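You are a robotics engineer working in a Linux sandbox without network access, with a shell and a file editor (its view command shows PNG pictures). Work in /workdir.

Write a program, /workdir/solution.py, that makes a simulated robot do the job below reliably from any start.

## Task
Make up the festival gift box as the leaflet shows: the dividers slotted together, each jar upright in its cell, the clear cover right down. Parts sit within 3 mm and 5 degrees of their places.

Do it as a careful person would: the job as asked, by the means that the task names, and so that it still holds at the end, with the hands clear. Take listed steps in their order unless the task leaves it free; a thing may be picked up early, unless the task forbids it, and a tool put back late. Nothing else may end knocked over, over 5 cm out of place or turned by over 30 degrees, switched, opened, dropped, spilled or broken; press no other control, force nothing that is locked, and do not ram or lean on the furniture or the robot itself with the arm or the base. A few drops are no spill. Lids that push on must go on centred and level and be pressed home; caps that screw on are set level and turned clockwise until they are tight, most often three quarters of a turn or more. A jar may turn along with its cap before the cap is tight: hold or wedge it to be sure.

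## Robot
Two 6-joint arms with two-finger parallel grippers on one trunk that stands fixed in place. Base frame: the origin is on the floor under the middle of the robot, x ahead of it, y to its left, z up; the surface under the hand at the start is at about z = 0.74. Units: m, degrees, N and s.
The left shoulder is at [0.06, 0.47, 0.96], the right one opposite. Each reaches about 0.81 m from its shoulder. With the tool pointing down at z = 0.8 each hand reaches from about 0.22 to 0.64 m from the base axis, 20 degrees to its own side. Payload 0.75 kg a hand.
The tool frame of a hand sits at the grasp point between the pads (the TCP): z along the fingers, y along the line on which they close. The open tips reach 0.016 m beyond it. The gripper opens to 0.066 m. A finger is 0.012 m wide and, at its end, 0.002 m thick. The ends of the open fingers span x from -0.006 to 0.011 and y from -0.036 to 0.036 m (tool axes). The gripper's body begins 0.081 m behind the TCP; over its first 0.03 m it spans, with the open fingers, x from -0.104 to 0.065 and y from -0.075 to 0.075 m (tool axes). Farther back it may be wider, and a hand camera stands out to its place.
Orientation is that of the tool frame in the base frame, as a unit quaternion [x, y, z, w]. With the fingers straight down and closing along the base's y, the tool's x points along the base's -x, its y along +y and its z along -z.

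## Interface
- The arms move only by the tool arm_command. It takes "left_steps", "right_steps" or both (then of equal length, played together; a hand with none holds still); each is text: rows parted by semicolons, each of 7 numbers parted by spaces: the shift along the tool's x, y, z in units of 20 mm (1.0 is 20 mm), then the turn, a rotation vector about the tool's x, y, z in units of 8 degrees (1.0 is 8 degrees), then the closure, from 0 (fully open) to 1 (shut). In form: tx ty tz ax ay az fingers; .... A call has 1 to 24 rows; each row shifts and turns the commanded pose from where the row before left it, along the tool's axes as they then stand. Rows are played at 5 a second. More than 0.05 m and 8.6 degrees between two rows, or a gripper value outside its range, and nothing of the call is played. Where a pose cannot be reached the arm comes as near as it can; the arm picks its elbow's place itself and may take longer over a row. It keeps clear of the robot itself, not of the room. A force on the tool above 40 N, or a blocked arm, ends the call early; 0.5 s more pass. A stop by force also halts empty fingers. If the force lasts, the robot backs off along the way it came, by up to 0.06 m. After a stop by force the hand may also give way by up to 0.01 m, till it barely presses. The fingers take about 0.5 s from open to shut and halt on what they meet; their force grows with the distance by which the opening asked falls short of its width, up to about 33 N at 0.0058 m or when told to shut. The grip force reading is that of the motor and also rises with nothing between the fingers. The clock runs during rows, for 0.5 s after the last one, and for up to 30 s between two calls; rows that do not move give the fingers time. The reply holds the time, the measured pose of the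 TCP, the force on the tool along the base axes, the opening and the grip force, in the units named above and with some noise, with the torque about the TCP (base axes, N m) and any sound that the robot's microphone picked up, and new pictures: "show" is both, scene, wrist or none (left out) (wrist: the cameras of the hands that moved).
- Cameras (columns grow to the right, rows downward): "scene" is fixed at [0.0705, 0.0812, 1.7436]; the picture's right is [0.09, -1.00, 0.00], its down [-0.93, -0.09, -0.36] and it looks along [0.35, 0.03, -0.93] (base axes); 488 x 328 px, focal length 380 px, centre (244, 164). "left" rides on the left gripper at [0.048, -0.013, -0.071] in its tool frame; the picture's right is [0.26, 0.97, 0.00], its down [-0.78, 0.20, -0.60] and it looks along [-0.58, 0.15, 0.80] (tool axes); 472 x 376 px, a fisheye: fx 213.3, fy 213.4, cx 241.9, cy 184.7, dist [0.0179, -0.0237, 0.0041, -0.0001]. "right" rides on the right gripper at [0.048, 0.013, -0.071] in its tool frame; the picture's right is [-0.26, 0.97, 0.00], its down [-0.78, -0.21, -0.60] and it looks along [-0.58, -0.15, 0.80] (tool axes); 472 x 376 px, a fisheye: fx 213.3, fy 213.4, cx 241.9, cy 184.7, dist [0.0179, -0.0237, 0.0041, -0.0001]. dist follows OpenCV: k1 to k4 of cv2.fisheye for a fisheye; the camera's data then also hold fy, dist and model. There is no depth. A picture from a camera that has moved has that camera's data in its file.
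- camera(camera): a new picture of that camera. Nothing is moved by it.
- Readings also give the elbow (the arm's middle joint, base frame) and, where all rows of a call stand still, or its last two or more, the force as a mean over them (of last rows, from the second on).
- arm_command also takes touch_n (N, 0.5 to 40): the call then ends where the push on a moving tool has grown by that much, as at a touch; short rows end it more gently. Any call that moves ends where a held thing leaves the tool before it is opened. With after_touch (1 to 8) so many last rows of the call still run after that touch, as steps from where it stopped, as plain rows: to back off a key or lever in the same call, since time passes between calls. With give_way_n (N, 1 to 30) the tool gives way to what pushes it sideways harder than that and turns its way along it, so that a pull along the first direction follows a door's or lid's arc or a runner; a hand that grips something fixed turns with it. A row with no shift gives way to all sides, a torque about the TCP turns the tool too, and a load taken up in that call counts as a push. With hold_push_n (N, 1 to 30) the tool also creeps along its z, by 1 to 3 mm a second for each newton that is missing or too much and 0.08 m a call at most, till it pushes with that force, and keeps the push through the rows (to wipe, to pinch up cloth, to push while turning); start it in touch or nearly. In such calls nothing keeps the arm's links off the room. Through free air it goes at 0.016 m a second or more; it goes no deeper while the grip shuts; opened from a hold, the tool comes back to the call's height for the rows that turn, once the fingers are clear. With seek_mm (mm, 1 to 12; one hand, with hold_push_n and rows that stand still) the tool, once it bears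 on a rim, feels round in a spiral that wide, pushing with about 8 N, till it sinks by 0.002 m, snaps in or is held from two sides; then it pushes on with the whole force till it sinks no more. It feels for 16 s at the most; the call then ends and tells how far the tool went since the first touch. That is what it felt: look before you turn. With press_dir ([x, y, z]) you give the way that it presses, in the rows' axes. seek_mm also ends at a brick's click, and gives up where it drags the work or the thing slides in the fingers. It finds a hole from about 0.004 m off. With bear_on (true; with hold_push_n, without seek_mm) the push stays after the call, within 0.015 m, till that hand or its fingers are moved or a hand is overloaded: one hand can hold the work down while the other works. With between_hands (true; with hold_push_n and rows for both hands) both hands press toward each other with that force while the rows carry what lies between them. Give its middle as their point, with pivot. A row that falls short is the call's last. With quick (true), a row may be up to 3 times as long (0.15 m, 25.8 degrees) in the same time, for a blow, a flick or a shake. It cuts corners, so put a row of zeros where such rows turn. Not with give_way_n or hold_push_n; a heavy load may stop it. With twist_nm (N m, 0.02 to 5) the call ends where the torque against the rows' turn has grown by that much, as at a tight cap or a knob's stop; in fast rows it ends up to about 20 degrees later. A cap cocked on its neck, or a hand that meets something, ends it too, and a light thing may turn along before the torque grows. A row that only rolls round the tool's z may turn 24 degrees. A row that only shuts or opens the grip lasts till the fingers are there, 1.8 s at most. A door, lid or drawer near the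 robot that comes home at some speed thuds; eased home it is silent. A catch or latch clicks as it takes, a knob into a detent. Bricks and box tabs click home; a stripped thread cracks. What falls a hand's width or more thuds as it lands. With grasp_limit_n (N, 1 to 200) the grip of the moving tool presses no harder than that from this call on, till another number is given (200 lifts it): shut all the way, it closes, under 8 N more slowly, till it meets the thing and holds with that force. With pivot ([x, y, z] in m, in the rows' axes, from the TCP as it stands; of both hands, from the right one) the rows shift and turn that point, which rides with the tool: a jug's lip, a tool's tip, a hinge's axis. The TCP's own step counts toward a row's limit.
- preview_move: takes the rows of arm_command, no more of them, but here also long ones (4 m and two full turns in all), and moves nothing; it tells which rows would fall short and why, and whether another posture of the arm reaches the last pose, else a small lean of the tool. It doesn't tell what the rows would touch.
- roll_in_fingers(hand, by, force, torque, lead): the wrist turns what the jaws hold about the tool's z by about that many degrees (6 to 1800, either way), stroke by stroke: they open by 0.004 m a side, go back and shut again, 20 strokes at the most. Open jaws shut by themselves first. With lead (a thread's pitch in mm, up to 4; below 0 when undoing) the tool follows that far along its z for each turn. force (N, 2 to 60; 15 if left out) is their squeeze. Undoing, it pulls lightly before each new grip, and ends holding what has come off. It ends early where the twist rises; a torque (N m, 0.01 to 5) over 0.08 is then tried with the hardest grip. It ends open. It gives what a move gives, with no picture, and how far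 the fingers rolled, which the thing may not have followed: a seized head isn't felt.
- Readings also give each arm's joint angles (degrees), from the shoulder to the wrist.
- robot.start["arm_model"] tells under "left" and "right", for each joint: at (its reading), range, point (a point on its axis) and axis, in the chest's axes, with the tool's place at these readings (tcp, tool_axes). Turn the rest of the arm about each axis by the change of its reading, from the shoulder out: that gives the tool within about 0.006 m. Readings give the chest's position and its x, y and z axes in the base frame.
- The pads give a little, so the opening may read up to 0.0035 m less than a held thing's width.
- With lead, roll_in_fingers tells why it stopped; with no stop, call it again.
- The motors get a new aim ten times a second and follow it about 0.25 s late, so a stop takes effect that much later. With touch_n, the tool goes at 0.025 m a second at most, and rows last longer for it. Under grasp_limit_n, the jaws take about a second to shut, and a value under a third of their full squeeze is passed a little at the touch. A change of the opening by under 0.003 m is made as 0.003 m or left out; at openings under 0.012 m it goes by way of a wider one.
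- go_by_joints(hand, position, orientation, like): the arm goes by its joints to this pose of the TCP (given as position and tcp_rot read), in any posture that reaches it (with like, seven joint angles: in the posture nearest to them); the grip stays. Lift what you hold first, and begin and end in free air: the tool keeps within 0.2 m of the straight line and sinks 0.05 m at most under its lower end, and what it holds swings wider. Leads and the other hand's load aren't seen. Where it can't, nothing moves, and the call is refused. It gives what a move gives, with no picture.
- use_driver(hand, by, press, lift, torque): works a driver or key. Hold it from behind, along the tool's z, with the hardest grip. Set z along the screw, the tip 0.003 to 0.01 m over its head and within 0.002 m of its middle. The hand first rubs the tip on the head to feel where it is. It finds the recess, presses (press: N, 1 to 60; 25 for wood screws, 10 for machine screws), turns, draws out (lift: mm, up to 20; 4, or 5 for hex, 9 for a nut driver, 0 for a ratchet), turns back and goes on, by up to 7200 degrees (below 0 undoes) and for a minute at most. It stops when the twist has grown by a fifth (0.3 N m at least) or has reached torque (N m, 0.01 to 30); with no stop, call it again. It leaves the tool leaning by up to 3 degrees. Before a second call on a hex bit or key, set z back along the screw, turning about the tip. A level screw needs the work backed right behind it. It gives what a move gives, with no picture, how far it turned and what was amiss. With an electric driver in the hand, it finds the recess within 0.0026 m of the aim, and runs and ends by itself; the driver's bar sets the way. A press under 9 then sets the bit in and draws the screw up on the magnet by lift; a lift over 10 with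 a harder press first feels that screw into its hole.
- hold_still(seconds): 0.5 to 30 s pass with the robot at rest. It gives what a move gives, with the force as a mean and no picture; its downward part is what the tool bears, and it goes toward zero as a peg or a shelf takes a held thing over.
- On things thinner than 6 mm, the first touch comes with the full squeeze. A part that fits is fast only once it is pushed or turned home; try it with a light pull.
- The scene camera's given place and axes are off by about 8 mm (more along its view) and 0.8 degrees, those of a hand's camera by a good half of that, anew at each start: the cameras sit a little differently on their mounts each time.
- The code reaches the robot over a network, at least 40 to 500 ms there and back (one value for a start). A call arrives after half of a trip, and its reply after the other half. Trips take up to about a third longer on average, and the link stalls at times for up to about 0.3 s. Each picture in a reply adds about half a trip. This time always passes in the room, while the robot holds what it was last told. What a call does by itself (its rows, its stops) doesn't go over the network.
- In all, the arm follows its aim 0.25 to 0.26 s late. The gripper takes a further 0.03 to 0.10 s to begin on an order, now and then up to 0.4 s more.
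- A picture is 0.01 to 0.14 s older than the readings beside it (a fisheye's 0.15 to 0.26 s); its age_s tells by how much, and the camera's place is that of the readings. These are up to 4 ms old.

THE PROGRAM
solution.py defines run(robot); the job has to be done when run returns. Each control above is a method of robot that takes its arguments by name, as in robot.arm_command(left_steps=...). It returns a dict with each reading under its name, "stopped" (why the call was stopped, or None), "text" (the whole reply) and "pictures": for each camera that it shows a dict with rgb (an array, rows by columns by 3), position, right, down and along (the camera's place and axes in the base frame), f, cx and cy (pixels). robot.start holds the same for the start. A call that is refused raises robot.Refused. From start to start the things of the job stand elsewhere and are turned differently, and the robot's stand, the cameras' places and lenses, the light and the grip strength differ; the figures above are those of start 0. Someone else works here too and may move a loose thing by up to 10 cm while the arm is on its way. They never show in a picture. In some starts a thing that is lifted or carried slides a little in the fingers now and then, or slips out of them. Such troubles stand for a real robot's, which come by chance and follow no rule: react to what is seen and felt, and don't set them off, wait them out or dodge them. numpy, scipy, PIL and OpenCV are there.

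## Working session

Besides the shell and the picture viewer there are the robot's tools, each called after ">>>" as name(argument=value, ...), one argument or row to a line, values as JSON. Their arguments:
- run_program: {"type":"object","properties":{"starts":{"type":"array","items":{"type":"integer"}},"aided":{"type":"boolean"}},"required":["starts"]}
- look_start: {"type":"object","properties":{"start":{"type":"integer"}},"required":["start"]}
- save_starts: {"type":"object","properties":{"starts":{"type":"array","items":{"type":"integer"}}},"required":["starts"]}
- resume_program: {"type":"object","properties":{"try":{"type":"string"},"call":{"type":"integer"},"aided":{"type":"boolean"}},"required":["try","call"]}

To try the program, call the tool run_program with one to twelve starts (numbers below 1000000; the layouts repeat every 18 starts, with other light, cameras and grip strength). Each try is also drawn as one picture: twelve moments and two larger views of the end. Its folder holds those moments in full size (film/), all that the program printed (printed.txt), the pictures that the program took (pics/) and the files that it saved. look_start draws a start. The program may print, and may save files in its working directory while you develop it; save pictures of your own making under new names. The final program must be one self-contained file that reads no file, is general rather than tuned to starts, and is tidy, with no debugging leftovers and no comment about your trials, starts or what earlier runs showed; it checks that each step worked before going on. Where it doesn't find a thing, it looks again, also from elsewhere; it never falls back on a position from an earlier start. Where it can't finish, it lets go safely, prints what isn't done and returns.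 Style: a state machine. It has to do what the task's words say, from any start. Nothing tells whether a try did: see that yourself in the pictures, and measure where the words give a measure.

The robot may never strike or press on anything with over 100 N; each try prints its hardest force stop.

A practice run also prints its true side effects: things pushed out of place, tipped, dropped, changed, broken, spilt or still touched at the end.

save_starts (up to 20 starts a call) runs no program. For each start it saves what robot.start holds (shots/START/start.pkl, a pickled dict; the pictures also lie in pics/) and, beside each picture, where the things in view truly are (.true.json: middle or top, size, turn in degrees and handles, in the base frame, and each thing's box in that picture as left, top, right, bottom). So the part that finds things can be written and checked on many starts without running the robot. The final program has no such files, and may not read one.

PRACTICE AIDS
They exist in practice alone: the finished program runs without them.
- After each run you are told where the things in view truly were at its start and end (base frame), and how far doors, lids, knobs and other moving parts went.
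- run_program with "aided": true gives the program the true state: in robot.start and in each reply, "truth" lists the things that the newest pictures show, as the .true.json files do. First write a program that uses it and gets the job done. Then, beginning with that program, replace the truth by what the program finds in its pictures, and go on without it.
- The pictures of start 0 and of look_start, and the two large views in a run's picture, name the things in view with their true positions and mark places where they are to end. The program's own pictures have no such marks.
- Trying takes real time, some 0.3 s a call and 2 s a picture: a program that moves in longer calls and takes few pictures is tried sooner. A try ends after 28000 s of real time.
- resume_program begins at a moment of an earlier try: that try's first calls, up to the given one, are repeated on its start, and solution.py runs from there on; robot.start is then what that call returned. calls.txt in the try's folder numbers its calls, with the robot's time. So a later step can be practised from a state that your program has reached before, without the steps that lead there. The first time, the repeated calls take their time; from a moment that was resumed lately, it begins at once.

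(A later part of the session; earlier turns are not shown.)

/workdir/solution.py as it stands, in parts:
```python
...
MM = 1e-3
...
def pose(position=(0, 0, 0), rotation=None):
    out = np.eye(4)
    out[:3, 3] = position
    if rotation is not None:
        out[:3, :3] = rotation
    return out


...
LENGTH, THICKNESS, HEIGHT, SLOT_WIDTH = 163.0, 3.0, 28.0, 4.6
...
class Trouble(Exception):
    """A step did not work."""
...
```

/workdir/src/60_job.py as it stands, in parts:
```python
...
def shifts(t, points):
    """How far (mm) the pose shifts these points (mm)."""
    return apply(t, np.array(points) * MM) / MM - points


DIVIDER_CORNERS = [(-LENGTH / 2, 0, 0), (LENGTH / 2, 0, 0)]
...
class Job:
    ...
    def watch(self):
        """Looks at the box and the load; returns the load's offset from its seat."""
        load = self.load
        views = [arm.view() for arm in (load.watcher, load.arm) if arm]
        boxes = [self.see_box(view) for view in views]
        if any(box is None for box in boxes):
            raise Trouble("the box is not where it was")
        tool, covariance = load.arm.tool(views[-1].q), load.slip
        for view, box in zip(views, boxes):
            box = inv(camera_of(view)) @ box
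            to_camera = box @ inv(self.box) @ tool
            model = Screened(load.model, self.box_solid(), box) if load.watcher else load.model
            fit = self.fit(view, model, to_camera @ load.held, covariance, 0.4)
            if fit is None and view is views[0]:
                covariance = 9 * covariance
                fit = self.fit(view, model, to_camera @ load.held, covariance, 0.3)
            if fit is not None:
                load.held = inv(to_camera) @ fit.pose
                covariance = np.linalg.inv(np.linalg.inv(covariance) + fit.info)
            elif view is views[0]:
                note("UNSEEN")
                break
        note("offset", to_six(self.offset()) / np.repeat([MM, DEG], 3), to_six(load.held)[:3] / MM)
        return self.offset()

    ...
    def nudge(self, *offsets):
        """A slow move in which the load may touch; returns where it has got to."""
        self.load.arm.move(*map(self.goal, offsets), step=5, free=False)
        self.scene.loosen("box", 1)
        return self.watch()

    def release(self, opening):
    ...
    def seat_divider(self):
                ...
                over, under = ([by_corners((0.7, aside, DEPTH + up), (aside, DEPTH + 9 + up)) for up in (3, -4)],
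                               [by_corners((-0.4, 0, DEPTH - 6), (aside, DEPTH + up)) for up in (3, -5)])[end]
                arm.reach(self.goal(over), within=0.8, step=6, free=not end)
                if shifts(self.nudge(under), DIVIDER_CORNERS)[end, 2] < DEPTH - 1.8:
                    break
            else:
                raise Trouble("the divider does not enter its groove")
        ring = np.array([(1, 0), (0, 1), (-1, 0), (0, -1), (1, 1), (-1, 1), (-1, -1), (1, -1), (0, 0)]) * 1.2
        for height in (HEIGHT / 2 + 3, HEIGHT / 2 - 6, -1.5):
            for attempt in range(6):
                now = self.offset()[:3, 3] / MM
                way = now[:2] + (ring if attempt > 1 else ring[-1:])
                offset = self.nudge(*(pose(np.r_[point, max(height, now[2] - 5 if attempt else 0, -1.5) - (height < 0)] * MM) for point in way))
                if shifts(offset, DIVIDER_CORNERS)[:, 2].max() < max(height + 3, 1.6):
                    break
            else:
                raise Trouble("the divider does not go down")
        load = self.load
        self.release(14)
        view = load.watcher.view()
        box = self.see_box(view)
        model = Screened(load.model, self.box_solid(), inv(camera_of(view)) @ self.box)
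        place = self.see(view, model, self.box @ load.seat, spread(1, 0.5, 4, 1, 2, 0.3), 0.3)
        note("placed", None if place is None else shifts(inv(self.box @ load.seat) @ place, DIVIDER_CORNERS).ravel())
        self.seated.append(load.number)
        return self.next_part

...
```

```bash
cd /workdir && cat src/10_geometry.py src/20_view.py src/25_plan.py
```

```text
import cv2
import numpy as np
from scipy.spatial.transform import Rotation

MM = 1e-3
DEG = np.pi / 180
TABLE_Z = 0.74
UP = np.array([0.0, 0.0, 1.0])


# ---------------------------------------------------------------- poses

def rot(vector):
    return cv2.Rodrigues(np.asarray(vector, float))[0]


def rotvec(matrix):
    return Rotation.from_matrix(matrix).as_rotvec()


def pose(position=(0, 0, 0), rotation=None):
    out = np.eye(4)
    out[:3, 3] = position
    if rotation is not None:
        out[:3, :3] = rotation
    return out


def flat(x, y, z=0.0, yaw=0.0):
    """A level pose."""
    return pose((x, y, z), rot(UP * yaw))


def raised(t, height):
    return pose(UP * height * MM) @ t


def inv(t):
    return pose(-t[:3, :3].T @ t[:3, 3], t[:3, :3].T)


def apply(t, points):
    return np.asarray(points, float) @ t[:3, :3].T + t[:3, 3]


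def to_pose(six):
    return pose(six[:3], rot(six[3:]))


def to_six(t):
    return np.r_[t[:3, 3], rotvec(t[:3, :3])]


def yaw_of(t):
    return np.arctan2(t[1, 0], t[0, 0])


def wrap(angle, period=2 * np.pi):
    return (angle + period / 2) % period - period / 2


def unit(v):
    return v / (np.linalg.norm(v, axis=-1, keepdims=True) + 1e-12)


def ramp(x, zero, one):
    return np.clip((x - zero) / (one - zero), 0, 1)


def hand_down(heading=0.0, lean=0.0):
    """Fingers down with the camera looking towards heading; lean brings the wrist to the camera's side."""
    return rot(UP * heading) @ np.diag([-1.0, 1.0, -1.0]) @ rot([0, -lean, 0])


# ---------------------------------------------------------------- pictures

# Hue (degrees, in log chromaticity against the table's colour), its half width, and the saturation range.
PAINTS = {
    "red": (11, 17, 0.22, 9.0),
    "pink": (33, 14, 0.25, 0.9),
    "orange": (-33, 14, 0.40, 9.0),
    "wood": (-60, 24, 0.16, 9.0),
    "gold": (-82, 14, 0.42, 9.0),
    "card": (-63, 34, 0.28, 9.0),
    "blue": (122, 24, 0.28, 9.0),
}


def disc(radius):
    return cv2.getStructuringElement(cv2.MORPH_ELLIPSE, (2 * radius + 1, 2 * radius + 1))


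class View:
    """One picture with its lens and soft colour masks."""

    def __init__(self, picture, white=None):
        self.rgb = picture["rgb"].astype(np.float32)
        self.height, self.width = self.rgb.shape[:2]
        self.focal = np.array([picture["f"], picture.get("fy", picture["f"])])
        self.centre = np.array([picture["cx"], picture["cy"]]) - 0.5
        self.dist = picture.get("dist")
        u, _, vt = np.linalg.svd(np.array([picture["right"], picture["down"], picture["along"]]).T)
        self.read_pose = pose(picture["position"], u @ vt)
        self.soft = cv2.GaussianBlur(self.rgb, (0, 0), 0.6)
        self.white = self.table_colour() if white is None else white
        log = np.log((self.soft + 4) / (self.white + 4))
        a, b = log[..., 0] - log[..., 1], log[..., 2] - log[..., 1]
        self.hue, self.saturation = np.degrees(np.arctan2(b, a)), np.hypot(a, b)
        self.value = (self.soft / self.white).max(-1)
        self.paleness = (self.soft / self.white).min(-1).astype(np.float32)
        self.yellowness = (-a - b).astype(np.float32)
        self.masks = {}
        self.open = self.unhidden()

    def pixels(self, points):
        """Camera-frame points to pixels."""
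        if self.dist is None:
            return points[..., :2] / np.maximum(points[..., 2:], 1e-3) * self.focal + self.centre
        r = np.maximum(np.hypot(points[..., 0], points[..., 1]), 1e-9)
        theta = np.minimum(np.arctan2(r, points[..., 2]), 1.6)
        return points[..., :2] * (theta * self.stretch(theta) / r)[..., None] * self.focal + self.centre

    def rays(self, pixels):
        m = (np.asarray(pixels, float) - self.centre) / self.focal
        if self.dist is None:
            return unit(np.concatenate([m, np.ones_like(m[..., :1])], -1))
        theta = radius = np.maximum(np.linalg.norm(m, axis=-1), 1e-9)
        for _ in range(6):
            theta = radius / self.stretch(theta)
        return np.concatenate([m * (np.sin(theta) / radius)[..., None], np.cos(theta)[..., None]], -1)

    def stretch(self, theta):
        k, t2 = self.dist, theta * theta
        return 1 + t2 * (k[0] + t2 * (k[1] + t2 * (k[2] + t2 * k[3])))

    def grid(self):
        return np.stack(np.meshgrid(np.arange(self.width), np.arange(self.height)), -1)

    def table_colour(self):
        """The commonest bright, nearly grey colour where the table should be."""
        rays = self.rays(self.grid()[::3, ::3]) @ self.read_pose[:3, :3].T
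        eye = self.read_pose[:3, 3]
        spots = eye + rays * ((TABLE_Z - eye[2]) / np.minimum(rays[..., 2], -1e-3))[..., None]
        colours = self.soft[::3, ::3][(np.abs(spots[..., 0] - 0.47) < 0.17) & (np.abs(spots[..., 1]) < 0.55)]
        colours = colours[np.ptp(colours, axis=1) < 0.3 * colours[:, 1]]
        colours = colours[colours[:, 1] > 0.65 * np.percentile(colours[:, 1], 90)]
        return np.median(colours, axis=0)

    def unhidden(self):
        """1 where the picture shows the room, 0 on the black fingers and outside the lens' circle."""
        if self.dist is None:
            return np.ones(self.rgb.shape[:2], np.float32)
        grid = self.grid()
        dark = (self.value < 0.42) & (self.saturation < 0.3) | (self.value < 0.06)
        dark &= grid[..., 1] > 95
        dark = cv2.morphologyEx(dark.astype(np.uint8), cv2.MORPH_OPEN, np.ones((3, 3), np.uint8))
        outside = np.linalg.norm(grid - np.array([self.width, self.height]) / 2, axis=-1) > 0.478 * self.width
        return (1 - np.maximum(dark, outside)).astype(np.float32)

    def mask(self, paint):
        if paint not in self.masks:
            hue, spread, low, high = PAINTS[paint]
            mask = (ramp(np.abs(wrap(self.hue - hue, 360)), spread + 4, spread - 4)
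                    * ramp(self.saturation, 0.7 * low, 1.3 * low)
                    * (self.saturation < high) * (self.value > 0.06)).astype(np.float32)
            if paint == "red":
                # The gold band round the box counts as box.
                closed = cv2.morphologyEx(mask, cv2.MORPH_CLOSE, disc(9))
                mask = np.maximum(mask, closed * ramp(self.saturation, 0.2, 0.3)).astype(np.float32)
            self.masks[paint] = mask
        return self.masks[paint]

    @staticmethod
    def sample(image, pixels):
        """Bilinear samples; zero outside the picture."""
        count = pixels.size // 2
        padded = np.zeros((max(1, -(-count // 1024)) * 1024, 2), np.float32)
        padded[:count] = pixels.reshape(-1, 2)
        out = cv2.remap(image, padded.reshape(-1, 1024, 2), None, cv2.INTER_LINEAR)
        return out.reshape((-1,) + image.shape[2:])[:count].reshape(pixels.shape[:-1] + image.shape[2:])

    def across(self, points, tangents):
        """Pixels of camera-frame points, and the picture's normals to their tangents."""
        at = self.pixels(points)
        along = unit(self.pixels(points + 1e-4 * tangents) - at)
        return at, np.c_[-along[:, 1], along[:, 0]]

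    def profiles(self, image, at, normals, offsets):
        along = np.c_[normals[:, 1], -normals[:, 0]][:, None]
        line = at[:, None] + offsets[None, :, None] * normals[:, None]
        return sum(self.sample(image, line + k * along) for k in (-1, 0, 1)) / 3


# ---------------------------------------------------------------- fitting models to edges

def best_peaks(strength, merit, offsets, reach):
    """For each profile the sub-pixel offset of its best peak, and whether it has one."""
    peak = np.zeros(strength.shape, bool)
    peak[:, 1:-1] = (strength[:, 1:-1] >= strength[:, :-2]) & (strength[:, 1:-1] > strength[:, 2:])
    score = peak * merit * (np.abs(offsets) <= reach) * np.exp(-0.5 * (offsets / (0.7 * reach)) ** 2)
    rows, k = np.arange(len(score)), np.clip(score.argmax(1), 1, len(offsets) - 2)
    a, b, c = strength[rows, k - 1], strength[rows, k], strength[rows, k + 1]
    step = offsets[1] - offsets[0]
    return offsets[k] + step / 2 * (a - c) / np.minimum(a - 2 * b + c, -1e-6), score[rows, k] > 0


def find_steps(view, at, normals, reach, suits, clear=True):
    """Looks along the normals for colour steps. suits(sides) rates each place, where sides(image) gives
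    the image's values just before and just behind it."""
    offsets = np.arange(-np.ceil(reach) - 3, np.ceil(reach) + 3.1, 0.5)
    colour = view.profiles(view.rgb, at, normals, offsets)
    slope = np.linalg.norm(colour[:, 2:] - colour[:, :-2], axis=-1)
    slope = (slope[:, 2:-4] + 2 * slope[:, 3:-3] + slope[:, 4:-2]) / 4

    def sides(image):
        values = view.profiles(image, at, normals, offsets)
        return values[:, :-8], values[:, 8:]

    merit = np.sqrt(slope) * (slope > 3.5) * suits(sides)
    if clear:
        merit *= np.minimum(*sides(view.open)) > 0.7
    return best_peaks(slope, merit, offsets[4:-4], reach)


def find_lines(view, image, at, normals, reach, half_width, least):
    """Looks along the normals for thin bright lines of the image."""
    gap = int(round(2 * half_width))
    offsets = np.arange(-np.ceil(reach) - 1 - gap / 2, np.ceil(reach) + 1.1 + gap / 2, 0.5)
    values = view.profiles(image, at, normals, offsets)
    middle, before, behind = values[:, gap:-gap], values[:, :-2 * gap], values[:, 2 * gap:]
    height = middle - np.maximum(before, behind)
    seen = view.profiles(view.open, at, normals, offsets)
    merit = np.sqrt(np.maximum(height, 0)) * (height > least)
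    merit *= np.minimum(seen[:, :-2 * gap], seen[:, 2 * gap:]) > 0.7
    return best_peaks(2 * middle - before - behind, merit, offsets[gap:-gap], reach)


class Matches:
    """Model points with the picture's edges that were found for them."""

    def __init__(self, view, points, at, normals, found, weights=1.0):
        shifts, good = found
        self.expected = int((view.sample(view.open, at) > 0.9).sum())
        self.points, self.normals = points[good], normals[good]
        self.targets = at[good] + shifts[good, None] * normals[good]
        self.weights = (weights * np.ones(len(points)))[good]

    def __add__(self, other):
        for name in ("points", "normals", "targets", "weights"):
            setattr(self, name, np.concatenate([getattr(self, name), getattr(other, name)]))
        self.expected += other.expected
        return self

    def keep(self, which):
        self.expected *= which.mean() if len(which) else 1
        for name in ("points", "normals", "targets", "weights"):
            setattr(self, name, getattr(self, name)[which])
        return self

    def residuals(self, view, t):
        return ((view.pixels(apply(t, self.points)) - self.targets) * self.normals).sum(1)


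class Fit:
    """A model's pose in the camera's frame, refined from a guess with a covariance.

    Corrections are shifts and turns in the model's own frame. `info` is what the picture alone tells."""

    def __init__(self, view, model, guess, covariance, reaches, start=None):
        prior = np.linalg.inv(covariance)
        self.six = np.zeros(6) if start is None else np.array(start, float)
        for reach in reaches:
            matches = model.match(view, guess @ to_pose(self.six), reach)
            scale = max(0.35, reach / 5)
            for _ in range(4):
                error = matches.residuals(view, guess @ to_pose(self.six))
                slopes = np.stack([matches.residuals(view, guess @ to_pose(self.six + step)) - error
                                   for step in np.eye(6) * 1e-6], 1) / 1e-6
                weights = matches.weights / (1 + (error / scale) ** 2) / (2.5 * scale) ** 2
                self.info = slopes.T @ (slopes * weights[:, None])
                self.pull = self.info @ self.six - slopes.T @ (weights * error)
                self.six = np.linalg.solve(self.info + prior, self.pull)
        self.pose = guess @ to_pose(self.six)
        self.matches = matches
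        self.errors = matches.residuals(view, self.pose)
        self.support = float(np.exp(-0.5 * (self.errors / 0.7) ** 2).sum())
        self.share = self.support / max(matches.expected, 1)
        self.surprise = float(self.six @ prior @ self.six)


def best_fit(view, model, guess, covariance, reaches, tries=1):
    """The best supported of several fits that begin at different places around the guess."""
    spread = np.linalg.cholesky(covariance)
    starts = np.random.RandomState(0).randn(tries, 6) @ spread.T * 0.8
    starts[0] = 0
    fits = [Fit(view, model, guess, covariance, reaches, start) for start in starts]
    return max(fits, key=lambda fit: fit.support - fit.surprise)


def spread(*sigmas, about=(0, 0, 0)):
    """A covariance from three sigmas in mm and three in degrees, for turns about that point."""
    lever = np.eye(6)
    lever[:3, 3:] = np.cross(about, np.eye(3)).T
    return lever @ np.diag((np.array(sigmas, float) * np.repeat([MM, DEG], 3)) ** 2) @ lever.T


class Solid:
    """Blocks (low corner, high corner in mm, paint) whose visible edges are fitted to pictures.

    Blocks without paint only hide things."""

    def __init__(self, blocks, spacing=4.0):
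        corners = np.array([block[:2] for block in blocks], float)
        self.low, self.high = corners.min(1) * MM, corners.max(1) * MM
        self.paints = np.array([block[2] for block in blocks] + [""])
        samples = []
        for low, high, paint in zip(self.low, self.high, self.paints):
            for axis in range(3 if paint else 0):
                count = int(np.ceil((high[axis] - low[axis]) / MM / spacing))
                count = count if count > 2 else count + 1
                for a in (low, high):
                    for b in (low, high):
                        row = np.zeros((count, 4))
                        row[:, axis] = np.linspace(low[axis], high[axis], count + 2)[1:-1]
                        row[:, (axis + 1) % 3], row[:, (axis + 2) % 3] = a[(axis + 1) % 3], b[(axis + 2) % 3]
                        row[:, 3] = axis
                        samples.append(row)
        samples = np.unique(np.vstack(samples).round(6), axis=0)
        self.points, self.tangents = samples[:, :3], np.eye(3)[samples[:, 3].astype(int)]

    def cast(self, eye, rays):
        """Distance, paint and face axis of the first block that each ray meets."""
        inverse = (1 / np.where(np.abs(rays) < 1e-9, 1e-9, rays)).astype(np.float32).T[:, :, None]
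        a = (self.low - eye).astype(np.float32).T[:, None] * inverse
        b = (self.high - eye).astype(np.float32).T[:, None] * inverse
        enter = np.minimum(a, b)
        first = enter.max(0)
        first[(first > np.maximum(a, b).min(0)) | (first < 0)] = 9
        rows, block = np.arange(len(rays)), first.argmin(1)
        distance = first[rows, block]
        return distance, np.where(distance < 9, block, -1), enter[:, rows, block].argmax(0)

    def match(self, view, t, reach):
        every = slice(None, None, 2 if reach > 4 else 1)
        points, tangents = self.points[every], self.tangents[every]
        at, normals = view.across(apply(t, points), tangents @ t[:3, :3].T)
        eye = inv(t)[:3, 3]
        distance = np.linalg.norm(points - eye, axis=1)
        keep = (np.abs(at - view.centre) < view.centre + reach).all(1)
        keep[keep] = self.cast(eye, unit(points[keep] - eye))[0] > distance[keep] - 0.3 * MM
        points, at, normals, distance = points[keep], at[keep], normals[keep], distance[keep]
        (da, ba, fa), (db, bb, fb) = (self.cast(eye, view.rays(at + k * normals) @ t[:3, :3]) for k in (-1.2, 1.2))
        pa, pb = self.paints[ba], self.paints[bb]
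        outline = pa != pb
        top_a = (fa == 2) & ((fb != 2) | (da < db - 8 * MM))
        top_b = (fb == 2) & ((fa != 2) | (db < da - 8 * MM))
        keep = outline | (top_a ^ top_b) & (pa != "") & (reach <= 8)
        keep &= np.minimum(da, db) > distance - 6 * MM
        keep &= ~((ba >= 0) & (pa == "") & (da < db)) & ~((bb >= 0) & (pb == "") & (db < da))
        front = np.where(pa == "", pb, np.where(pb == "", pa, np.where(da < db, pa, pb)))
        sign = np.where(outline, np.where(front == pa, 1, -1), np.where(top_a, 1, -1))[keep, None]
        weights = np.where(points[:, 2] > self.low[:, 2].min() + 7 * MM, 1.0, np.where(outline, 0.6, 0.15))[keep]
        outline, front = outline[keep, None], front[keep]

        def suits(sides):
            light_a, light_b = sides(view.value)
            merit = np.zeros(light_a.shape, np.float32)
            for paint in set(front):
                a, b = sides(view.mask(paint))
                rating = np.where(outline, ramp(sign * (a - b), 0.2, 0.7),
                                  (sign * (light_a - light_b) > 0.02) * ramp(np.minimum(a, b), 0.2, 0.6))
                merit += rating * (front == paint)[:, None]
            return merit

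        found = find_steps(view, at[keep], normals[keep], reach, suits)
        return Matches(view, points[keep], at[keep], normals[keep], found, weights)


class Screened:
    """A model of which only those points count that a solid (with its pose in the camera's frame) leaves in view."""

    def __init__(self, model, solid, place):
        self.model, self.solid, self.back = model, solid, inv(place)

    def match(self, view, t, reach):
        matches = self.model.match(view, t, reach)
        rays = apply(self.back @ t, matches.points) - UP * 2 * MM - self.back[:3, 3]
        return matches.keep(self.solid.cast(self.back[:3, 3], unit(rays))[0] > np.linalg.norm(rays, axis=1) - MM)


# ---------------------------------------------------------------- searching the table from above

CELL = 2.5 * MM
PLAN_X, PLAN_Y = np.arange(0.15, 0.78, CELL), np.arange(-0.56, 0.60, CELL)


def plan(view, camera, image, height):
    """The image as it lies on the level plane that many mm over the table, and where that plane is seen."""
    x, y = np.meshgrid(PLAN_X, PLAN_Y, indexing="ij")
    pixels = view.pixels(apply(inv(camera), np.stack([x, y, np.full_like(x, TABLE_Z + height * MM)], -1)))
    seen = view.sample(view.open, pixels)
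    return view.sample(image, pixels) * seen, seen


def footprint(view, camera, image, heights):
    """1 where the image is set at all of these heights, -1 where it is clear at any, 0 where unseen."""
    plans = [plan(view, camera, image, height) for height in heights]
    return np.min([value for value, _ in plans], 0) - np.max([seen - value for value, seen in plans], 0)


def search(evidence, shape, size, yaws):
    """Score (1 at best) and level pose at which shape(x, y), in mm and within size, suits the evidence best."""
    axis = np.arange(-int(size * MM / CELL), int(size * MM / CELL) + 1) * CELL / MM
    x, y = np.meshgrid(axis, axis, indexing="ij")
    best = (-9.0, None)
    for yaw in yaws:
        c, s = np.cos(yaw), np.sin(yaw)
        kernel = shape(c * x + s * y, c * y - s * x).astype(np.float32)
        kernel /= 2 * np.where(kernel > 0, kernel[kernel > 0].sum(), -kernel[kernel < 0].sum())
        _, score, _, (j, i) = cv2.minMaxLoc(cv2.filter2D(evidence, -1, kernel, borderType=cv2.BORDER_CONSTANT))
        if score > best[0]:
            best = (score, flat(PLAN_X[i], PLAN_Y[j], TABLE_Z, yaw))
    return best
```

```bash
cd /workdir && cat src/30_things.py; cat build.py dbg.py only_div.py skip.py lg.py ov.py
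```

```text
# ---------------------------------------------------------------- the things (mm)

PLINTH, PLINTH_TOP = 94.0, 4.0
WALL_IN, GROOVE_END, WALL_OUT, RIM, FLOOR = 78.4, 82.3, 85.7, 35.0, 5.0
GROOVE_AT, GROOVE_WIDTH = 26.62, 4.1


def quarter_turns(blocks):
    out = []
    for k in range(4):
        turn = rot(UP * k * 90 * DEG).round()
        out += [(turn @ low, turn @ high, paint) for low, high, paint in blocks]
    return out


def box_blocks():
    a, b = GROOVE_AT - GROOVE_WIDTH / 2, GROOVE_AT + GROOVE_WIDTH / 2
    side = [((GROOVE_END, -WALL_OUT, PLINTH_TOP), (WALL_OUT, WALL_OUT, RIM), "red")]
    side += [((WALL_IN, y0, FLOOR), (GROOVE_END, y1, RIM - 0.3), "red")
             for y0, y1 in ((-GROOVE_END, -b), (-a, a), (b, WALL_IN))]
    return quarter_turns(side) + [((-PLINTH, -PLINTH, 0), (PLINTH, PLINTH, PLINTH_TOP), "red"),
                                  ((-GROOVE_END, -GROOVE_END, 1), (GROOVE_END, GROOVE_END, FLOOR), "red")]


def search_box(view, camera, before=None):
    """The box's rough pose, turned by quarters to be nearest to the one before."""
    def shape(x, y):
        r = np.maximum(np.abs(x), np.abs(y))
        return 1.0 * ((r > 74) & (r < 88)) - 1.0 * ((r > 93) & (r < 108))

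    score, place = search(footprint(view, camera, view.mask("red"), (2, RIM)), shape, 150, np.arange(-45, 45, 3) * DEG)
    if score < 0.3:
        return None
    yaw = 0.0 if before is None else yaw_of(before)
    return flat(*place[:3, 3], yaw + wrap(yaw_of(place) - yaw, 90 * DEG))


class Fingers:
    """The outlines of the two fingertips in the tool's frame."""

    OUTLINE = np.array([(14.7, 12.6, -13.6), (8.4, 0.3, 16.4), (-1.4, -0.1, 15.5), (-11.6, 2.6, -14.5)])

    def __init__(self, opening):
        points, tangents = [], []
        for side in (1, -1):
            corners = (self.OUTLINE + [0, opening / 2, 0]) * [1, side, 1] * MM
            for a, b, count in zip(corners, corners[1:], (14, 6, 14)):
                points += list(np.linspace(a, b, count + 2)[1:-1])
                tangents += [unit(b - a) * side] * count
        self.points, self.tangents = np.array(points), np.array(tangents)

    def match(self, view, t, reach):
        def suits(sides):
            before, behind = sides(view.open)
            return ramp(behind - before, 0.2, 0.7)

        at, normals = view.across(apply(t, self.points), self.tangents @ t[:3, :3].T)
        matches = Matches(view, self.points, at, normals, find_steps(view, at, normals, reach, suits, clear=False))
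        matches.expected = len(at)
        return matches


LENGTH, THICKNESS, HEIGHT, SLOT_WIDTH = 163.0, 3.0, 28.0, 4.6
BOARD_HALF, BOARD_TOP, RAIL_TOP = np.array([170.0, 100.0]), 10.0, 19.0
RACK = (-150.0, -115.0, -80.0, -45.0)


def divider_blocks(slots_up):
    """A divider lies along its x; its origin is the middle of its lower edge."""
    a, b, t = GROOVE_AT - SLOT_WIDTH / 2, GROOVE_AT + SLOT_WIDTH / 2, THICKNESS / 2
    whole, cut = ((0, HEIGHT / 2), (HEIGHT / 2, HEIGHT))[::1 if slots_up else -1]
    spans = [(-LENGTH / 2, LENGTH / 2, whole), (-LENGTH / 2, -b, cut), (-a, a, cut), (b, LENGTH / 2, cut)]
    return [((x0, -t, z0), (x1, t, z1), "card") for x0, x1, (z0, z1) in spans]


def top_edge(view, t):
    """For the divider with this pose in the camera's frame: how much of its top edge looks gold,
    and how clearly both slots break that edge (each 0 to 1)."""
    along, aside = np.meshgrid(np.arange(-10, 10.1, 0.5), np.arange(-2, 2.1, 0.5))
    beside, golds, breaks = np.abs(along[0]) > 5, [], []
    for middle in (-GROOVE_AT, GROOVE_AT):
        pixels = view.pixels(apply(t, np.stack([along + middle, aside, 0 * along + HEIGHT], -1) * MM))
        gold, light = view.sample(view.mask("gold"), pixels), view.sample(view.value, pixels)
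        row = (gold * light)[:, beside].mean(1).argmax()
        trend = np.polyval(np.polyfit(along[0, beside], light[row, beside], 1), along[0])
        golds.append(gold[row, beside].mean())
        breaks.append(np.abs(light[row] / np.maximum(trend, 0.01) - 1)[~beside].max())
    return np.mean(golds), min(breaks)


def board_blocks(racked):
    """The board with the dividers that stand in those places of its rack."""
    blocks = [((*-BOARD_HALF, 0), (*BOARD_HALF, BOARD_TOP), "wood")]
    for k in racked:
        blocks.append(((RACK[k] - THICKNESS / 2, -LENGTH / 2, RAIL_TOP),
                       (RACK[k] + THICKNESS / 2, LENGTH / 2, BOARD_TOP + HEIGHT), "gold"))
    return blocks


def search_board(view, camera, before=None):
    def shape(x, y):
        r = np.maximum(np.abs(x) - BOARD_HALF[0], np.abs(y) - BOARD_HALF[1])
        return 1.0 * ((r > -30) & (r < -2)) - 1.0 * ((r > 4) & (r < 24))

    evidence = footprint(view, camera, np.maximum(view.mask("wood"), view.mask("gold")), (2, BOARD_TOP))
    score, place = search(evidence, shape, 230, np.arange(-44, 45, 2) * DEG)
    return place if score > 0.3 else None


JAR_RADIUS, JAR_HEIGHT, LID_HEIGHT, RING_RADIUS, TRAY_FLOOR, TRAY_MARGIN = 22.0, 52.0, 14.0, 18.3, 4.0, 42.0


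class Lid:
    """A jar's lid with its white ring; the origin is the middle of its top."""

    def __init__(self, paint):
        self.paint = paint
        angles = np.arange(48) * 2 * np.pi / 48
        self.outward = np.c_[np.cos(angles), np.sin(angles), np.zeros(48)]
        self.tangents = np.cross(UP, self.outward)

    def match(self, view, t, reach):
        def suits(sides):
            inside, outside = sides(view.mask(self.paint))
            return ramp(inside - outside, 0.2, 0.7)

        eye, tangents = inv(t)[:3, 3], self.tangents @ t[:3, :3].T
        near = self.outward @ eye > JAR_RADIUS * MM
        points = (self.outward * JAR_RADIUS - UP * np.where(near, LID_HEIGHT, 0.5)[:, None]) * MM
        at, normals = view.across(apply(t, points), tangents)
        matches = Matches(view, points, at, normals, find_steps(view, at, normals, reach, suits), 0.3)
        if reach <= 5:
            points = self.outward * RING_RADIUS * MM
            at, normals = view.across(apply(t, points), tangents)
            half_width = np.clip(1.1 * MM * view.focal[0] / np.linalg.norm(eye), 1.5, 3.5)
            found = find_lines(view, view.paleness, at, normals, reach, half_width, 0.02)
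            matches += Matches(view, points, at, normals, found)
        return matches


class Packed:
    """The box together with the lids (paint, place in the box) of the jars that stand in it."""

    def __init__(self, box, lids):
        self.box, self.lids = box, lids

    def match(self, view, t, reach):
        matches = self.box.match(view, t, reach)
        for paint, point in self.lids:
            lid = Lid(paint).match(view, t @ pose(point), reach)
            lid.points, lid.weights = lid.points + point, 0.3 * lid.weights
            matches += lid
        return matches


def search_lids(view, camera, height):
    """Paints and rough places of the lids whose tops are about that many mm over the table."""
    axis = np.arange(-13, 14) * CELL / MM
    radius = np.hypot(*np.meshgrid(axis, axis))
    inside, around = 1.0 * (radius < 19), 1.0 * ((radius > 26) & (radius < 31))
    kernel = (inside / inside.sum() - 0.5 * around / around.sum()).astype(np.float32) / 1.5
    lids = []
    for paint in ("pink", "orange", "blue"):
        mask = cv2.morphologyEx(view.mask(paint), cv2.MORPH_CLOSE, disc(2))
        scores = cv2.filter2D(footprint(view, camera, mask, (height - 9, height)), -1, kernel)
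        for _ in range(6):
            _, score, _, (j, i) = cv2.minMaxLoc(scores)
            if score < 0.45:
                break
            lids.append((score, paint, np.array([PLAN_X[i], PLAN_Y[j], TABLE_Z + height * MM])))
            cv2.circle(scores, (j, i), 15, 0, -1)
    return [lid[1:] for lid in sorted(lids, key=lambda lid: -lid[0])]


COVER_HALF, COVER_TOP, RIBBON_HALF, BOW_TOP = 89.5, 57.4, 5.3, 79.0


class Cover:
    """The clear cover's gold edges and ribbons; the origin is the middle of its lower rim."""

    def __init__(self):
        h, top, r = COVER_HALF, COVER_TOP, RIBBON_HALF
        self.wires = self.samples([((h, -h, top), (h, h, top), 32)])
        self.ribbons = self.samples([((24, -r, top), (h, -r, top), 12), ((h, r, top), (24, r, top), 12)])

    @staticmethod
    def samples(segments):
        points, tangents = [], []
        for k in range(4):
            for a, b, count in segments:
                a, b = np.array([a, b]) @ rot(UP * k * 90 * DEG).T * MM
                points += list(np.linspace(a, b, count + 2)[1:-1])
                tangents += [unit(b - a)] * count
        return np.array(points), np.array(tangents)

    def match(self, view, t, reach):
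        def suits(sides):
            inside, outside = sides(view.mask("gold"))
            return ramp(inside - outside, 0.2, 0.7)

        points, tangents = self.ribbons
        at, normals = view.across(apply(t, points), tangents @ t[:3, :3].T)
        matches = Matches(view, points, at, normals, find_steps(view, at, normals, reach, suits))
        points, tangents = self.wires
        at, normals = view.across(apply(t, points), tangents @ t[:3, :3].T)
        half_width = np.clip(1.6 * MM * view.focal[0] / np.linalg.norm(t[:3, 3]), 2, 3.5)
        found = find_lines(view, view.yellowness, at, normals, reach, half_width, 0.05)
        return matches + Matches(view, points, at, normals, found)


def search_cover(view, camera, height):
    """The rough pose of the cover whose rim is about that many mm over the table."""
    def shape(x, y):
        across, along = np.minimum(np.abs(x), np.abs(y)), np.maximum(np.abs(x), np.abs(y))
        return (along < 85) * (1.0 * ((across < 5) | (np.hypot(x, y) < 12)) - 1.0 * ((across > 11) & (along > 30)
                                                                                    & (across < 24)))

    evidence = footprint(view, camera, view.mask("gold"), (height + COVER_TOP,))
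    score, place = search(evidence, shape, 100, np.arange(-45, 45, 3) * DEG)
    return pose(UP * height * MM) @ place if score > 0.25 else None
import glob,sys
def source(): return ''.join(open(f).read() for f in sorted(glob.glob('/workdir/src/*.py')))
if __name__=='__main__':
    s=source(); open('/workdir/lib.py','w').write(s)
    if len(sys.argv)>1:
        for f in sys.argv[1:]:
            if f!='final': s+='\n\n'+open(f).read()
        open('/workdir/solution.py','w').write(s)


import pickle, time, traceback
np.set_printoptions(suppress=True, precision=2, linewidth=200)
LOG = open('log.txt', 'w'); REC = []; CALLS = [0, 0.0]; LAST = {}
def xyy(t): return np.r_[t[:3,3]/MM,yaw_of(t)/DEG].round(1)
def note(kind, *a):
    if len(a) == 2 and isinstance(a[0], View):
        v, f = a
        REC.append(dict(kind=kind, call=v.call, side=v.arm.side, meta=v.meta, white=v.white, q=v.q, errors=v.arm.errors.copy(), camera=camera_of(v), lens=v.arm.lens(),
                        opening=v.opening, pose=f.pose, guess=f.pose @ inv(to_pose(f.six)), share=f.share, info=f.info, points=f.matches.points, errs=f.errors, model=f.model, truth=v.truth))
        a = ('%s %s sh %.2f sup %.0f sur %.1f' % (v.arm.side[0], f.model, f.share, f.support, f.surprise), f.six / np.repeat([MM, DEG], 3), xyy(camera_of(v) @ f.pose))
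        if kind == 'see' and f.model.startswith('Lid') and np.linalg.norm(f.pose[:3, 3]) > 0.16: return
    print(CALLS[0], '%.0f' % CALLS[1], kind, *[round(x, 2) if isinstance(x, float) else x for x in a], file=LOG, flush=True)
class Spy:
    def __init__(s, robot): s.r = robot; s.start = robot.start; s.Refused = robot.Refused; LAST['d'] = robot.start
    def __getattr__(s, name):
        def call(**kw):
            d = getattr(s.r, name)(**kw); CALLS[0] += 1; CALLS[1] = d.get('t', CALLS[1]); LAST['d'] = d
            if 'left_position' in d: LAST['r'] = d
            if d.get('stopped'): note('STOP', d['stopped'], d['text'][:300].replace('\n', ' | '))
            elif name == 'arm_command' and not d['text'].startswith('t:'): note('TEXT', d['text'].split('\nt:')[0][:300])
            return d
        return call
_view, _move, _run, _fit = Arm.view, Arm.move, run, Fit.__init__
def fit_init(s, view, model, *a, **k):
    _fit(s, view, model, *a, **k); model = model.model if isinstance(model, Screened) else model; s.model = type(model).__name__ + (':' + model.paints[0] if isinstance(model, Solid) else ':' + getattr(model, 'paint', ''))
def view(s, reply=None):
    v = _view(s, reply); d = reply or LAST['d']; v.call = 0 if reply else CALLS[0]; v.truth = d.get('truth')
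    v.meta = {k: x for k, x in d['pictures'][s.side].items() if k != 'rgb'}
    return v
def move(s, *t, **k):
    a = s.tool(); want = s.joints_for(t[-1], s.q) if np.linalg.norm(t[-1][:3,3]-a[:3,3]) < 0.1 else None; _move(s, *t, **k); b = s.tool(); MOVES[-1].update(want=want, free=k.get('free', True))
    note('move', s.side[0], '' if k.get('free', True) else 'C', '%.0f' % (np.linalg.norm(t[-1][:3,3]-a[:3,3])/MM), xyy(b)[:3], 'err', (b[:3,3]-t[-1][:3,3])/MM, rotvec(b[:3,:3]@t[-1][:3,:3].T)/DEG, 'F', LAST['r'][s.side+'_ft_force'])
MOVES = []; _play = Arm.play
def play(s, commands, **k):
    m = dict(side=s.side, call=CALLS[0] + 1, q0=s.q.copy(), commands=np.array(commands), band=s.band.copy(), opening=s.opening, width=s.width); MOVES.append(m)
    try: _play(s, commands, **k)
    finally: m.update(q1=s.q.copy(), F=LAST['r'][s.side + '_ft_force'], M=LAST['r'][s.side + '_moment'], t=CALLS[1], stopped=s.stopped, cmd=s.command.copy())
Arm.view, Arm.move, Fit.__init__, Arm.play = view, move, fit_init, play
def run(robot):
    t0 = time.time()
    try:
        _run(Spy(robot))
    except Exception:
        note('CRASH', traceback.format_exc()); print(traceback.format_exc()[-600:])
    print('real %.0f cpu %.0f' % (time.time() - t0, time.process_time()))
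    pickle.dump(REC, open('rec.pkl', 'wb')); pickle.dump(MOVES, open('moves.pkl', 'wb'))
Job.fetch_jar = lambda s: None
_init = Job.__init__
def init(s, robot):
    _init(s, robot); s.seated = [0, 1, 2, 3]
Job.__init__ = init
import sys,re
# lg.py run from to [pattern]
run,a,b=sys.argv[1],int(sys.argv[2]),int(sys.argv[3]); pat=sys.argv[4] if len(sys.argv)>4 else '.'
for l in open(f'/workdir/runs/{run}/log.txt'):
    w=l.split()
    if w and w[0].isdigit() and a<=int(w[0])<=b and re.search(pat,l): print(re.sub(r'\[ +','[',re.sub(' +',' ',l.rstrip())).replace(' ]',']')[:135])
from dv import *
import sys
# ov.py run cols scale crop calls...
run=sys.argv[1]; R=rec(run); sc=float(sys.argv[3]); ims=[]
x0,y0,x1,y1=[int(int(x)*sc) for x in sys.argv[4].split(',')] if sys.argv[4]!='-' else (0,0,9999,9999)
for c in sys.argv[5:]: ims.append(show_rec(run,[r for r in R if r['call']==int(c)],sc)[y0:y1,x0:x1])
mont(ims,'v/a.png',int(sys.argv[2]),1,sys.argv[5:])
```

```bash
cd /workdir && python3 - <<'E'
s=open('src/60_job.py').read()
old=s[s.index("        for height in (HEIGHT / 2 + 3, HEIGHT / 2 - 6, -1.5):"):s.index("        load = self.load\n        self.release(14)")]
new='''        for height in (HEIGHT / 2 + 3, HEIGHT / 2 - 6, -1.5):
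            for attempt in range(6):
                now = self.offset()[:3, 3] / MM
                way = now[:2] + (ring if attempt > 1 else ring[-1:])
                down = max(height, now[2] - 5) if attempt else height
                offset = self.nudge(*(pose(np.r_[point, down] * MM) for point in way))
                if shifts(offset, DIVIDER_CORNERS)[:, 2].max() < max(height + 3, 1.6):
                    break
            else:
                raise Trouble("the divider does not go down")
'''
s=s.replace(old,new)
open('src/60_job.py','w').write(s)
E
python3 build.py dbg.py only_div.py && python3 -c "import ast;ast.parse(open('solution.py').read())"
```

```text
(no output)
```

>>> run_program(
  starts=[5,12,2,17],
  aided=true,
)

```text
start 5: the program ran to its end; ended at 316 s after 226 calls; force stops 0; side effects: none; picture: runs/014_start5/film.png
truly, at the start (base frame, m): gift box middle [0.544, 0.041, 0.757], turned -20.0 degrees; card divider middle [0.33, -0.202, 0.764], turned -90.0 degrees; card divider middle [0.365, -0.202, 0.764], turned -90.0 degrees; card divider middle [0.4, -0.202, 0.764], turned -90.0 degrees; card divider middle [0.435, -0.203, 0.764], turned -90.0 degrees; aloo sev jar middle [0.452, 0.296, 0.77], turned -118.0 degrees; ratlami sev jar middle [0.524, 0.36, 0.77], turned -81.0 degrees; aloo sev jar middle [0.388, 0.368, 0.77], turned -94.0 degrees; ratlami sev jar middle [0.366, 0.241, 0.77], turned -7.0 degrees; gathiya jar middle [0.516, 0.224, 0.77], turned -70.0 degrees; ratlami sev jar middle [0.52, 0.292, 0.77], turned -83.0 degrees; aloo sev jar middle [0.384, 0.3, 0.77], turned -96.0 degrees; ratlami sev jar middle [0.448, 0.228, 0.77], turned -109.0 degrees; aloo sev jar middle [0.456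, 0.364, 0.77], turned -72.0 degrees; clear cover middle [0.571, -0.201, 0.789], turned -176.0 degrees; jar tray middle [0.452, 0.296, 0.746], turned -93.0 degrees
truly, at the end (base frame, m): gift box middle [0.419, 0.053, 0.757], turned 7.0 degrees; card divider middle [0.416, 0.079, 0.759], turned -173.0 degrees; card divider middle [0.422, 0.027, 0.759], turned -173.0 degrees; card divider middle [0.393, 0.05, 0.759], turned -83.0 degrees; card divider middle [0.445, 0.057, 0.759], turned -83.0 degrees; aloo sev jar middle [0.452, 0.296, 0.77], turned -118.0 degrees; ratlami sev jar middle [0.524, 0.36, 0.77], turned -81.0 degrees; aloo sev jar middle [0.388, 0.368, 0.77], turned -94.0 degrees; ratlami sev jar middle [0.366, 0.241, 0.77], turned -7.0 degrees; gathiya jar middle [0.516, 0.224, 0.77], turned -70.0 degrees; ratlami sev jar middle [0.52, 0.292, 0.77], turned -83.0 degrees; aloo sev jar middle [0.384, 0.3, 0.77], turned -96.0 degrees; ratlami sev jar middle [0.448, 0.228, 0.77], turned -109.0 degrees; aloo sev jar middle [0.456, 0.364, 0.77], turned -72.0 degrees; clear cover middle [0.57, -0.201, 0.789], turned -176.0 degrees; divider board middle [0.479, -0.203, 0.749], turned -91.0 degrees
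real 410 cpu 26

start 12: the program ran to its end; ended at 436 s after 254 calls; force stops 0; side effects: none; picture: runs/014_start12/film.png
truly, at the start (base frame, m): gift box middle [0.485, 0.099, 0.757], turned -81.0 degrees; card divider middle [0.264, -0.159, 0.764], turned -96.0 degrees; card divider middle [0.299, -0.163, 0.764], turned -96.0 degrees; card divider middle [0.334, -0.167, 0.764], turned -96.0 degrees; card divider middle [0.369, -0.171, 0.764], turned -96.0 degrees; aloo sev jar middle [0.426, 0.35, 0.77], turned -115.0 degrees; ratlami sev jar middle [0.494, 0.418, 0.77], turned -78.0 degrees; aloo sev jar middle [0.358, 0.418, 0.77], turned -91.0 degrees; ratlami sev jar middle [0.358, 0.282, 0.77], turned -104.0 degrees; gathiya jar middle [0.494, 0.282, 0.77], turned -67.0 degrees; ratlami sev jar middle [0.494, 0.35, 0.77], turned -80.0 degrees; aloo sev jar middle [0.358, 0.35, 0.77], turned -93.0 degrees; ratlami sev jar middle [0.426, 0.282, 0.77], turned -106.0 degrees; aloo sev jar middle [0.426, 0.418, 0.77], turned -69.0 degrees; clear cover middle [0.48, -0.268, 0.789], turned -3.0 degrees; jar tray middle [0.426, 0.35, 0.746], turned -90.0 degrees
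truly, at the end (base frame, m): gift box middle [0.402, 0.075, 0.757], turned -97.0 degrees; card divider middle [0.406, 0.101, 0.759], turned -7.0 degrees; card divider middle [0.399, 0.049, 0.759], turned 173.0 degrees; card divider middle [0.376, 0.078, 0.759], turned -97.0 degrees; card divider middle [0.429, 0.072, 0.759], turned -97.0 degrees; aloo sev jar middle [0.426, 0.35, 0.77], turned -115.0 degrees; ratlami sev jar middle [0.494, 0.418, 0.77], turned -78.0 degrees; aloo sev jar middle [0.358, 0.418, 0.77], turned -91.0 degrees; ratlami sev jar middle [0.358, 0.282, 0.77], turned -104.0 degrees; gathiya jar middle [0.494, 0.282, 0.77], turned -67.0 degrees; ratlami sev jar middle [0.494, 0.35, 0.77], turned -80.0 degrees; aloo sev jar middle [0.358, 0.35, 0.77], turned -93.0 degrees; ratlami sev jar middle [0.426, 0.282, 0.77], turned -106.0 degrees; aloo sev jar middle [0.426, 0.418, 0.77], turned -69.0 degrees; clear cover middle [0.481, -0.269, 0.789], turned -3.0 degrees; divider board middle [0.413, -0.176, 0.749], turned -96.0 degrees
Setback: the divider does not go down
real 570 cpu 33

start 2: the program ran to its end; ended at 349 s after 196 calls; force stops 0; side effects: none; picture: runs/014_start2/film.png
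truly, at the start (base frame, m): gift box middle [0.484, 0.145, 0.757], turned 1.0 degrees; card divider middle [0.278, -0.116, 0.764], turned -89.0 degrees; card divider middle [0.313, -0.116, 0.764], turned -89.0 degrees; card divider middle [0.348, -0.115, 0.764], turned -89.0 degrees; card divider middle [0.383, -0.115, 0.764], turned -89.0 degrees; aloo sev jar middle [0.402, 0.383, 0.77], turned -114.0 degrees; ratlami sev jar middle [0.469, 0.453, 0.77], turned -77.0 degrees; aloo sev jar middle [0.333, 0.45, 0.77], turned -90.0 degrees; ratlami sev jar middle [0.336, 0.314, 0.77], turned -103.0 degrees; gathiya jar middle [0.472, 0.317, 0.77], turned -66.0 degrees; ratlami sev jar middle [0.47, 0.385, 0.77], turned -79.0 degrees; aloo sev jar middle [0.334, 0.382, 0.77], turned -92.0 degrees; ratlami sev jar middle [0.404, 0.315, 0.77], turned -105.0 degrees; aloo sev jar middle [0.401, 0.451, 0.77], turned -68.0 degrees; clear cover middle [0.519, -0.199, 0.788], turned -169.0 degrees; divider board middle [0.428, -0.114, 0.749], turned -89.0 degrees
truly, at the end (base frame, m): gift box middle [0.347, 0.091, 0.757], turned 0.0 degrees; card divider middle [0.347, 0.118, 0.759], turned 0.0 degrees; card divider middle [0.347, 0.065, 0.759], turned 0.0 degrees; card divider middle [0.321, 0.091, 0.759], turned -90.0 degrees; card divider middle [0.374, 0.091, 0.759], turned -90.0 degrees; aloo sev jar middle [0.402, 0.383, 0.77], turned -114.0 degrees; ratlami sev jar middle [0.469, 0.453, 0.77], turned -77.0 degrees; aloo sev jar middle [0.333, 0.45, 0.77], turned -90.0 degrees; ratlami sev jar middle [0.336, 0.314, 0.77], turned -103.0 degrees; gathiya jar middle [0.472, 0.317, 0.77], turned -66.0 degrees; ratlami sev jar middle [0.47, 0.385, 0.77], turned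 -79.0 degrees; aloo sev jar middle [0.334, 0.382, 0.77], turned -92.0 degrees; ratlami sev jar middle [0.404, 0.315, 0.77], turned -105.0 degrees; aloo sev jar middle [0.401, 0.451, 0.77], turned -68.0 degrees; clear cover middle [0.52, -0.199, 0.788], turned -169.0 degrees; divider board middle [0.428, -0.115, 0.749], turned -89.0 degrees
real 422 cpu 27

start 17: the program ran to its end; ended at 317 s after 170 calls; force stops 0; side effects: gift divider3 is still touched; picture: runs/014_start17/film.png
truly, at the start (base frame, m): gift box middle [0.514, 0.08, 0.757], turned -5.0 degrees; card divider middle [0.331, -0.16, 0.764], turned -90.0 degrees; card divider middle [0.366, -0.16, 0.764], turned -90.0 degrees; card divider middle [0.401, -0.16, 0.764], turned -90.0 degrees; card divider middle [0.436, -0.16, 0.764], turned -90.0 degrees; aloo sev jar middle [0.465, 0.334, 0.77], turned -109.0 degrees; ratlami sev jar middle [0.525, 0.409, 0.77], turned -72.0 degrees; aloo sev jar middle [0.39, 0.394, 0.77], turned -85.0 degrees; ratlami sev jar middle [0.405, 0.258, 0.77], turned -98.0 degrees; gathiya jar middle [0.54, 0.274, 0.77], turned -61.0 degrees; ratlami sev jar middle [0.533, 0.341, 0.77], turned -74.0 degrees; aloo sev jar middle [0.397, 0.326, 0.77], turned -87.0 degrees; ratlami sev jar middle [0.473, 0.266, 0.77], turned -100.0 degrees; aloo sev jar middle [0.457, 0.401, 0.77], turned -63.0 degrees; clear cover middle [0.554, -0.16, 0.789], turned -90.0 degrees; divider board middle [0.481, -0.16, 0.749], turned -90.0 degrees
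truly, at the end (base frame, m): gift box middle [0.426, 0.075, 0.757], turned 0.0 degrees; card divider middle [0.426, 0.102, 0.759], turned 0.0 degrees; card divider middle [0.427, 0.049, 0.759], turned -180.0 degrees; card divider middle [0.378, 0.045, 0.954], turned -91.0 degrees; card divider middle [0.436, -0.16, 0.764], turned -90.0 degrees; aloo sev jar middle [0.465, 0.334, 0.77], turned -109.0 degrees; ratlami sev jar middle [0.525, 0.409, 0.77], turned -72.0 degrees; aloo sev jar middle [0.39, 0.394, 0.77], turned -85.0 degrees; ratlami sev jar middle [0.405, 0.258, 0.77], turned -98.0 degrees; gathiya jar middle [0.54, 0.274, 0.77], turned -61.0 degrees; ratlami sev jar middle [0.533, 0.341, 0.77], turned -74.0 degrees; aloo sev jar middle [0.397, 0.326, 0.77], turned -87.0 degrees; ratlami sev jar middle [0.473, 0.266, 0.77], turned -100.0 degrees; aloo sev jar middle [0.457, 0.401, 0.77], turned -63.0 degrees; clear cover middle [0.554, -0.16, 0.789], turned -90.0 degrees; divider board middle [0.481, -0.16, 0.749], turned -90.0 degrees
Setback: the right arm cannot reach there
Setback: the right arm cannot reach there
Setback: the right arm cannot reach there
Setback: the right arm cannot reach there
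Setback: the right arm cannot reach there
Setback: the right arm cannot reach there
Setback: the right arm cannot reach there
Setback: the right arm cannot reach there
Setback: the right arm cannot reach there
Setback: the right arm cannot reach there
Setback: the right arm cannot reach there
Setback: the right arm cannot reach there
real 373 cpu 21
```

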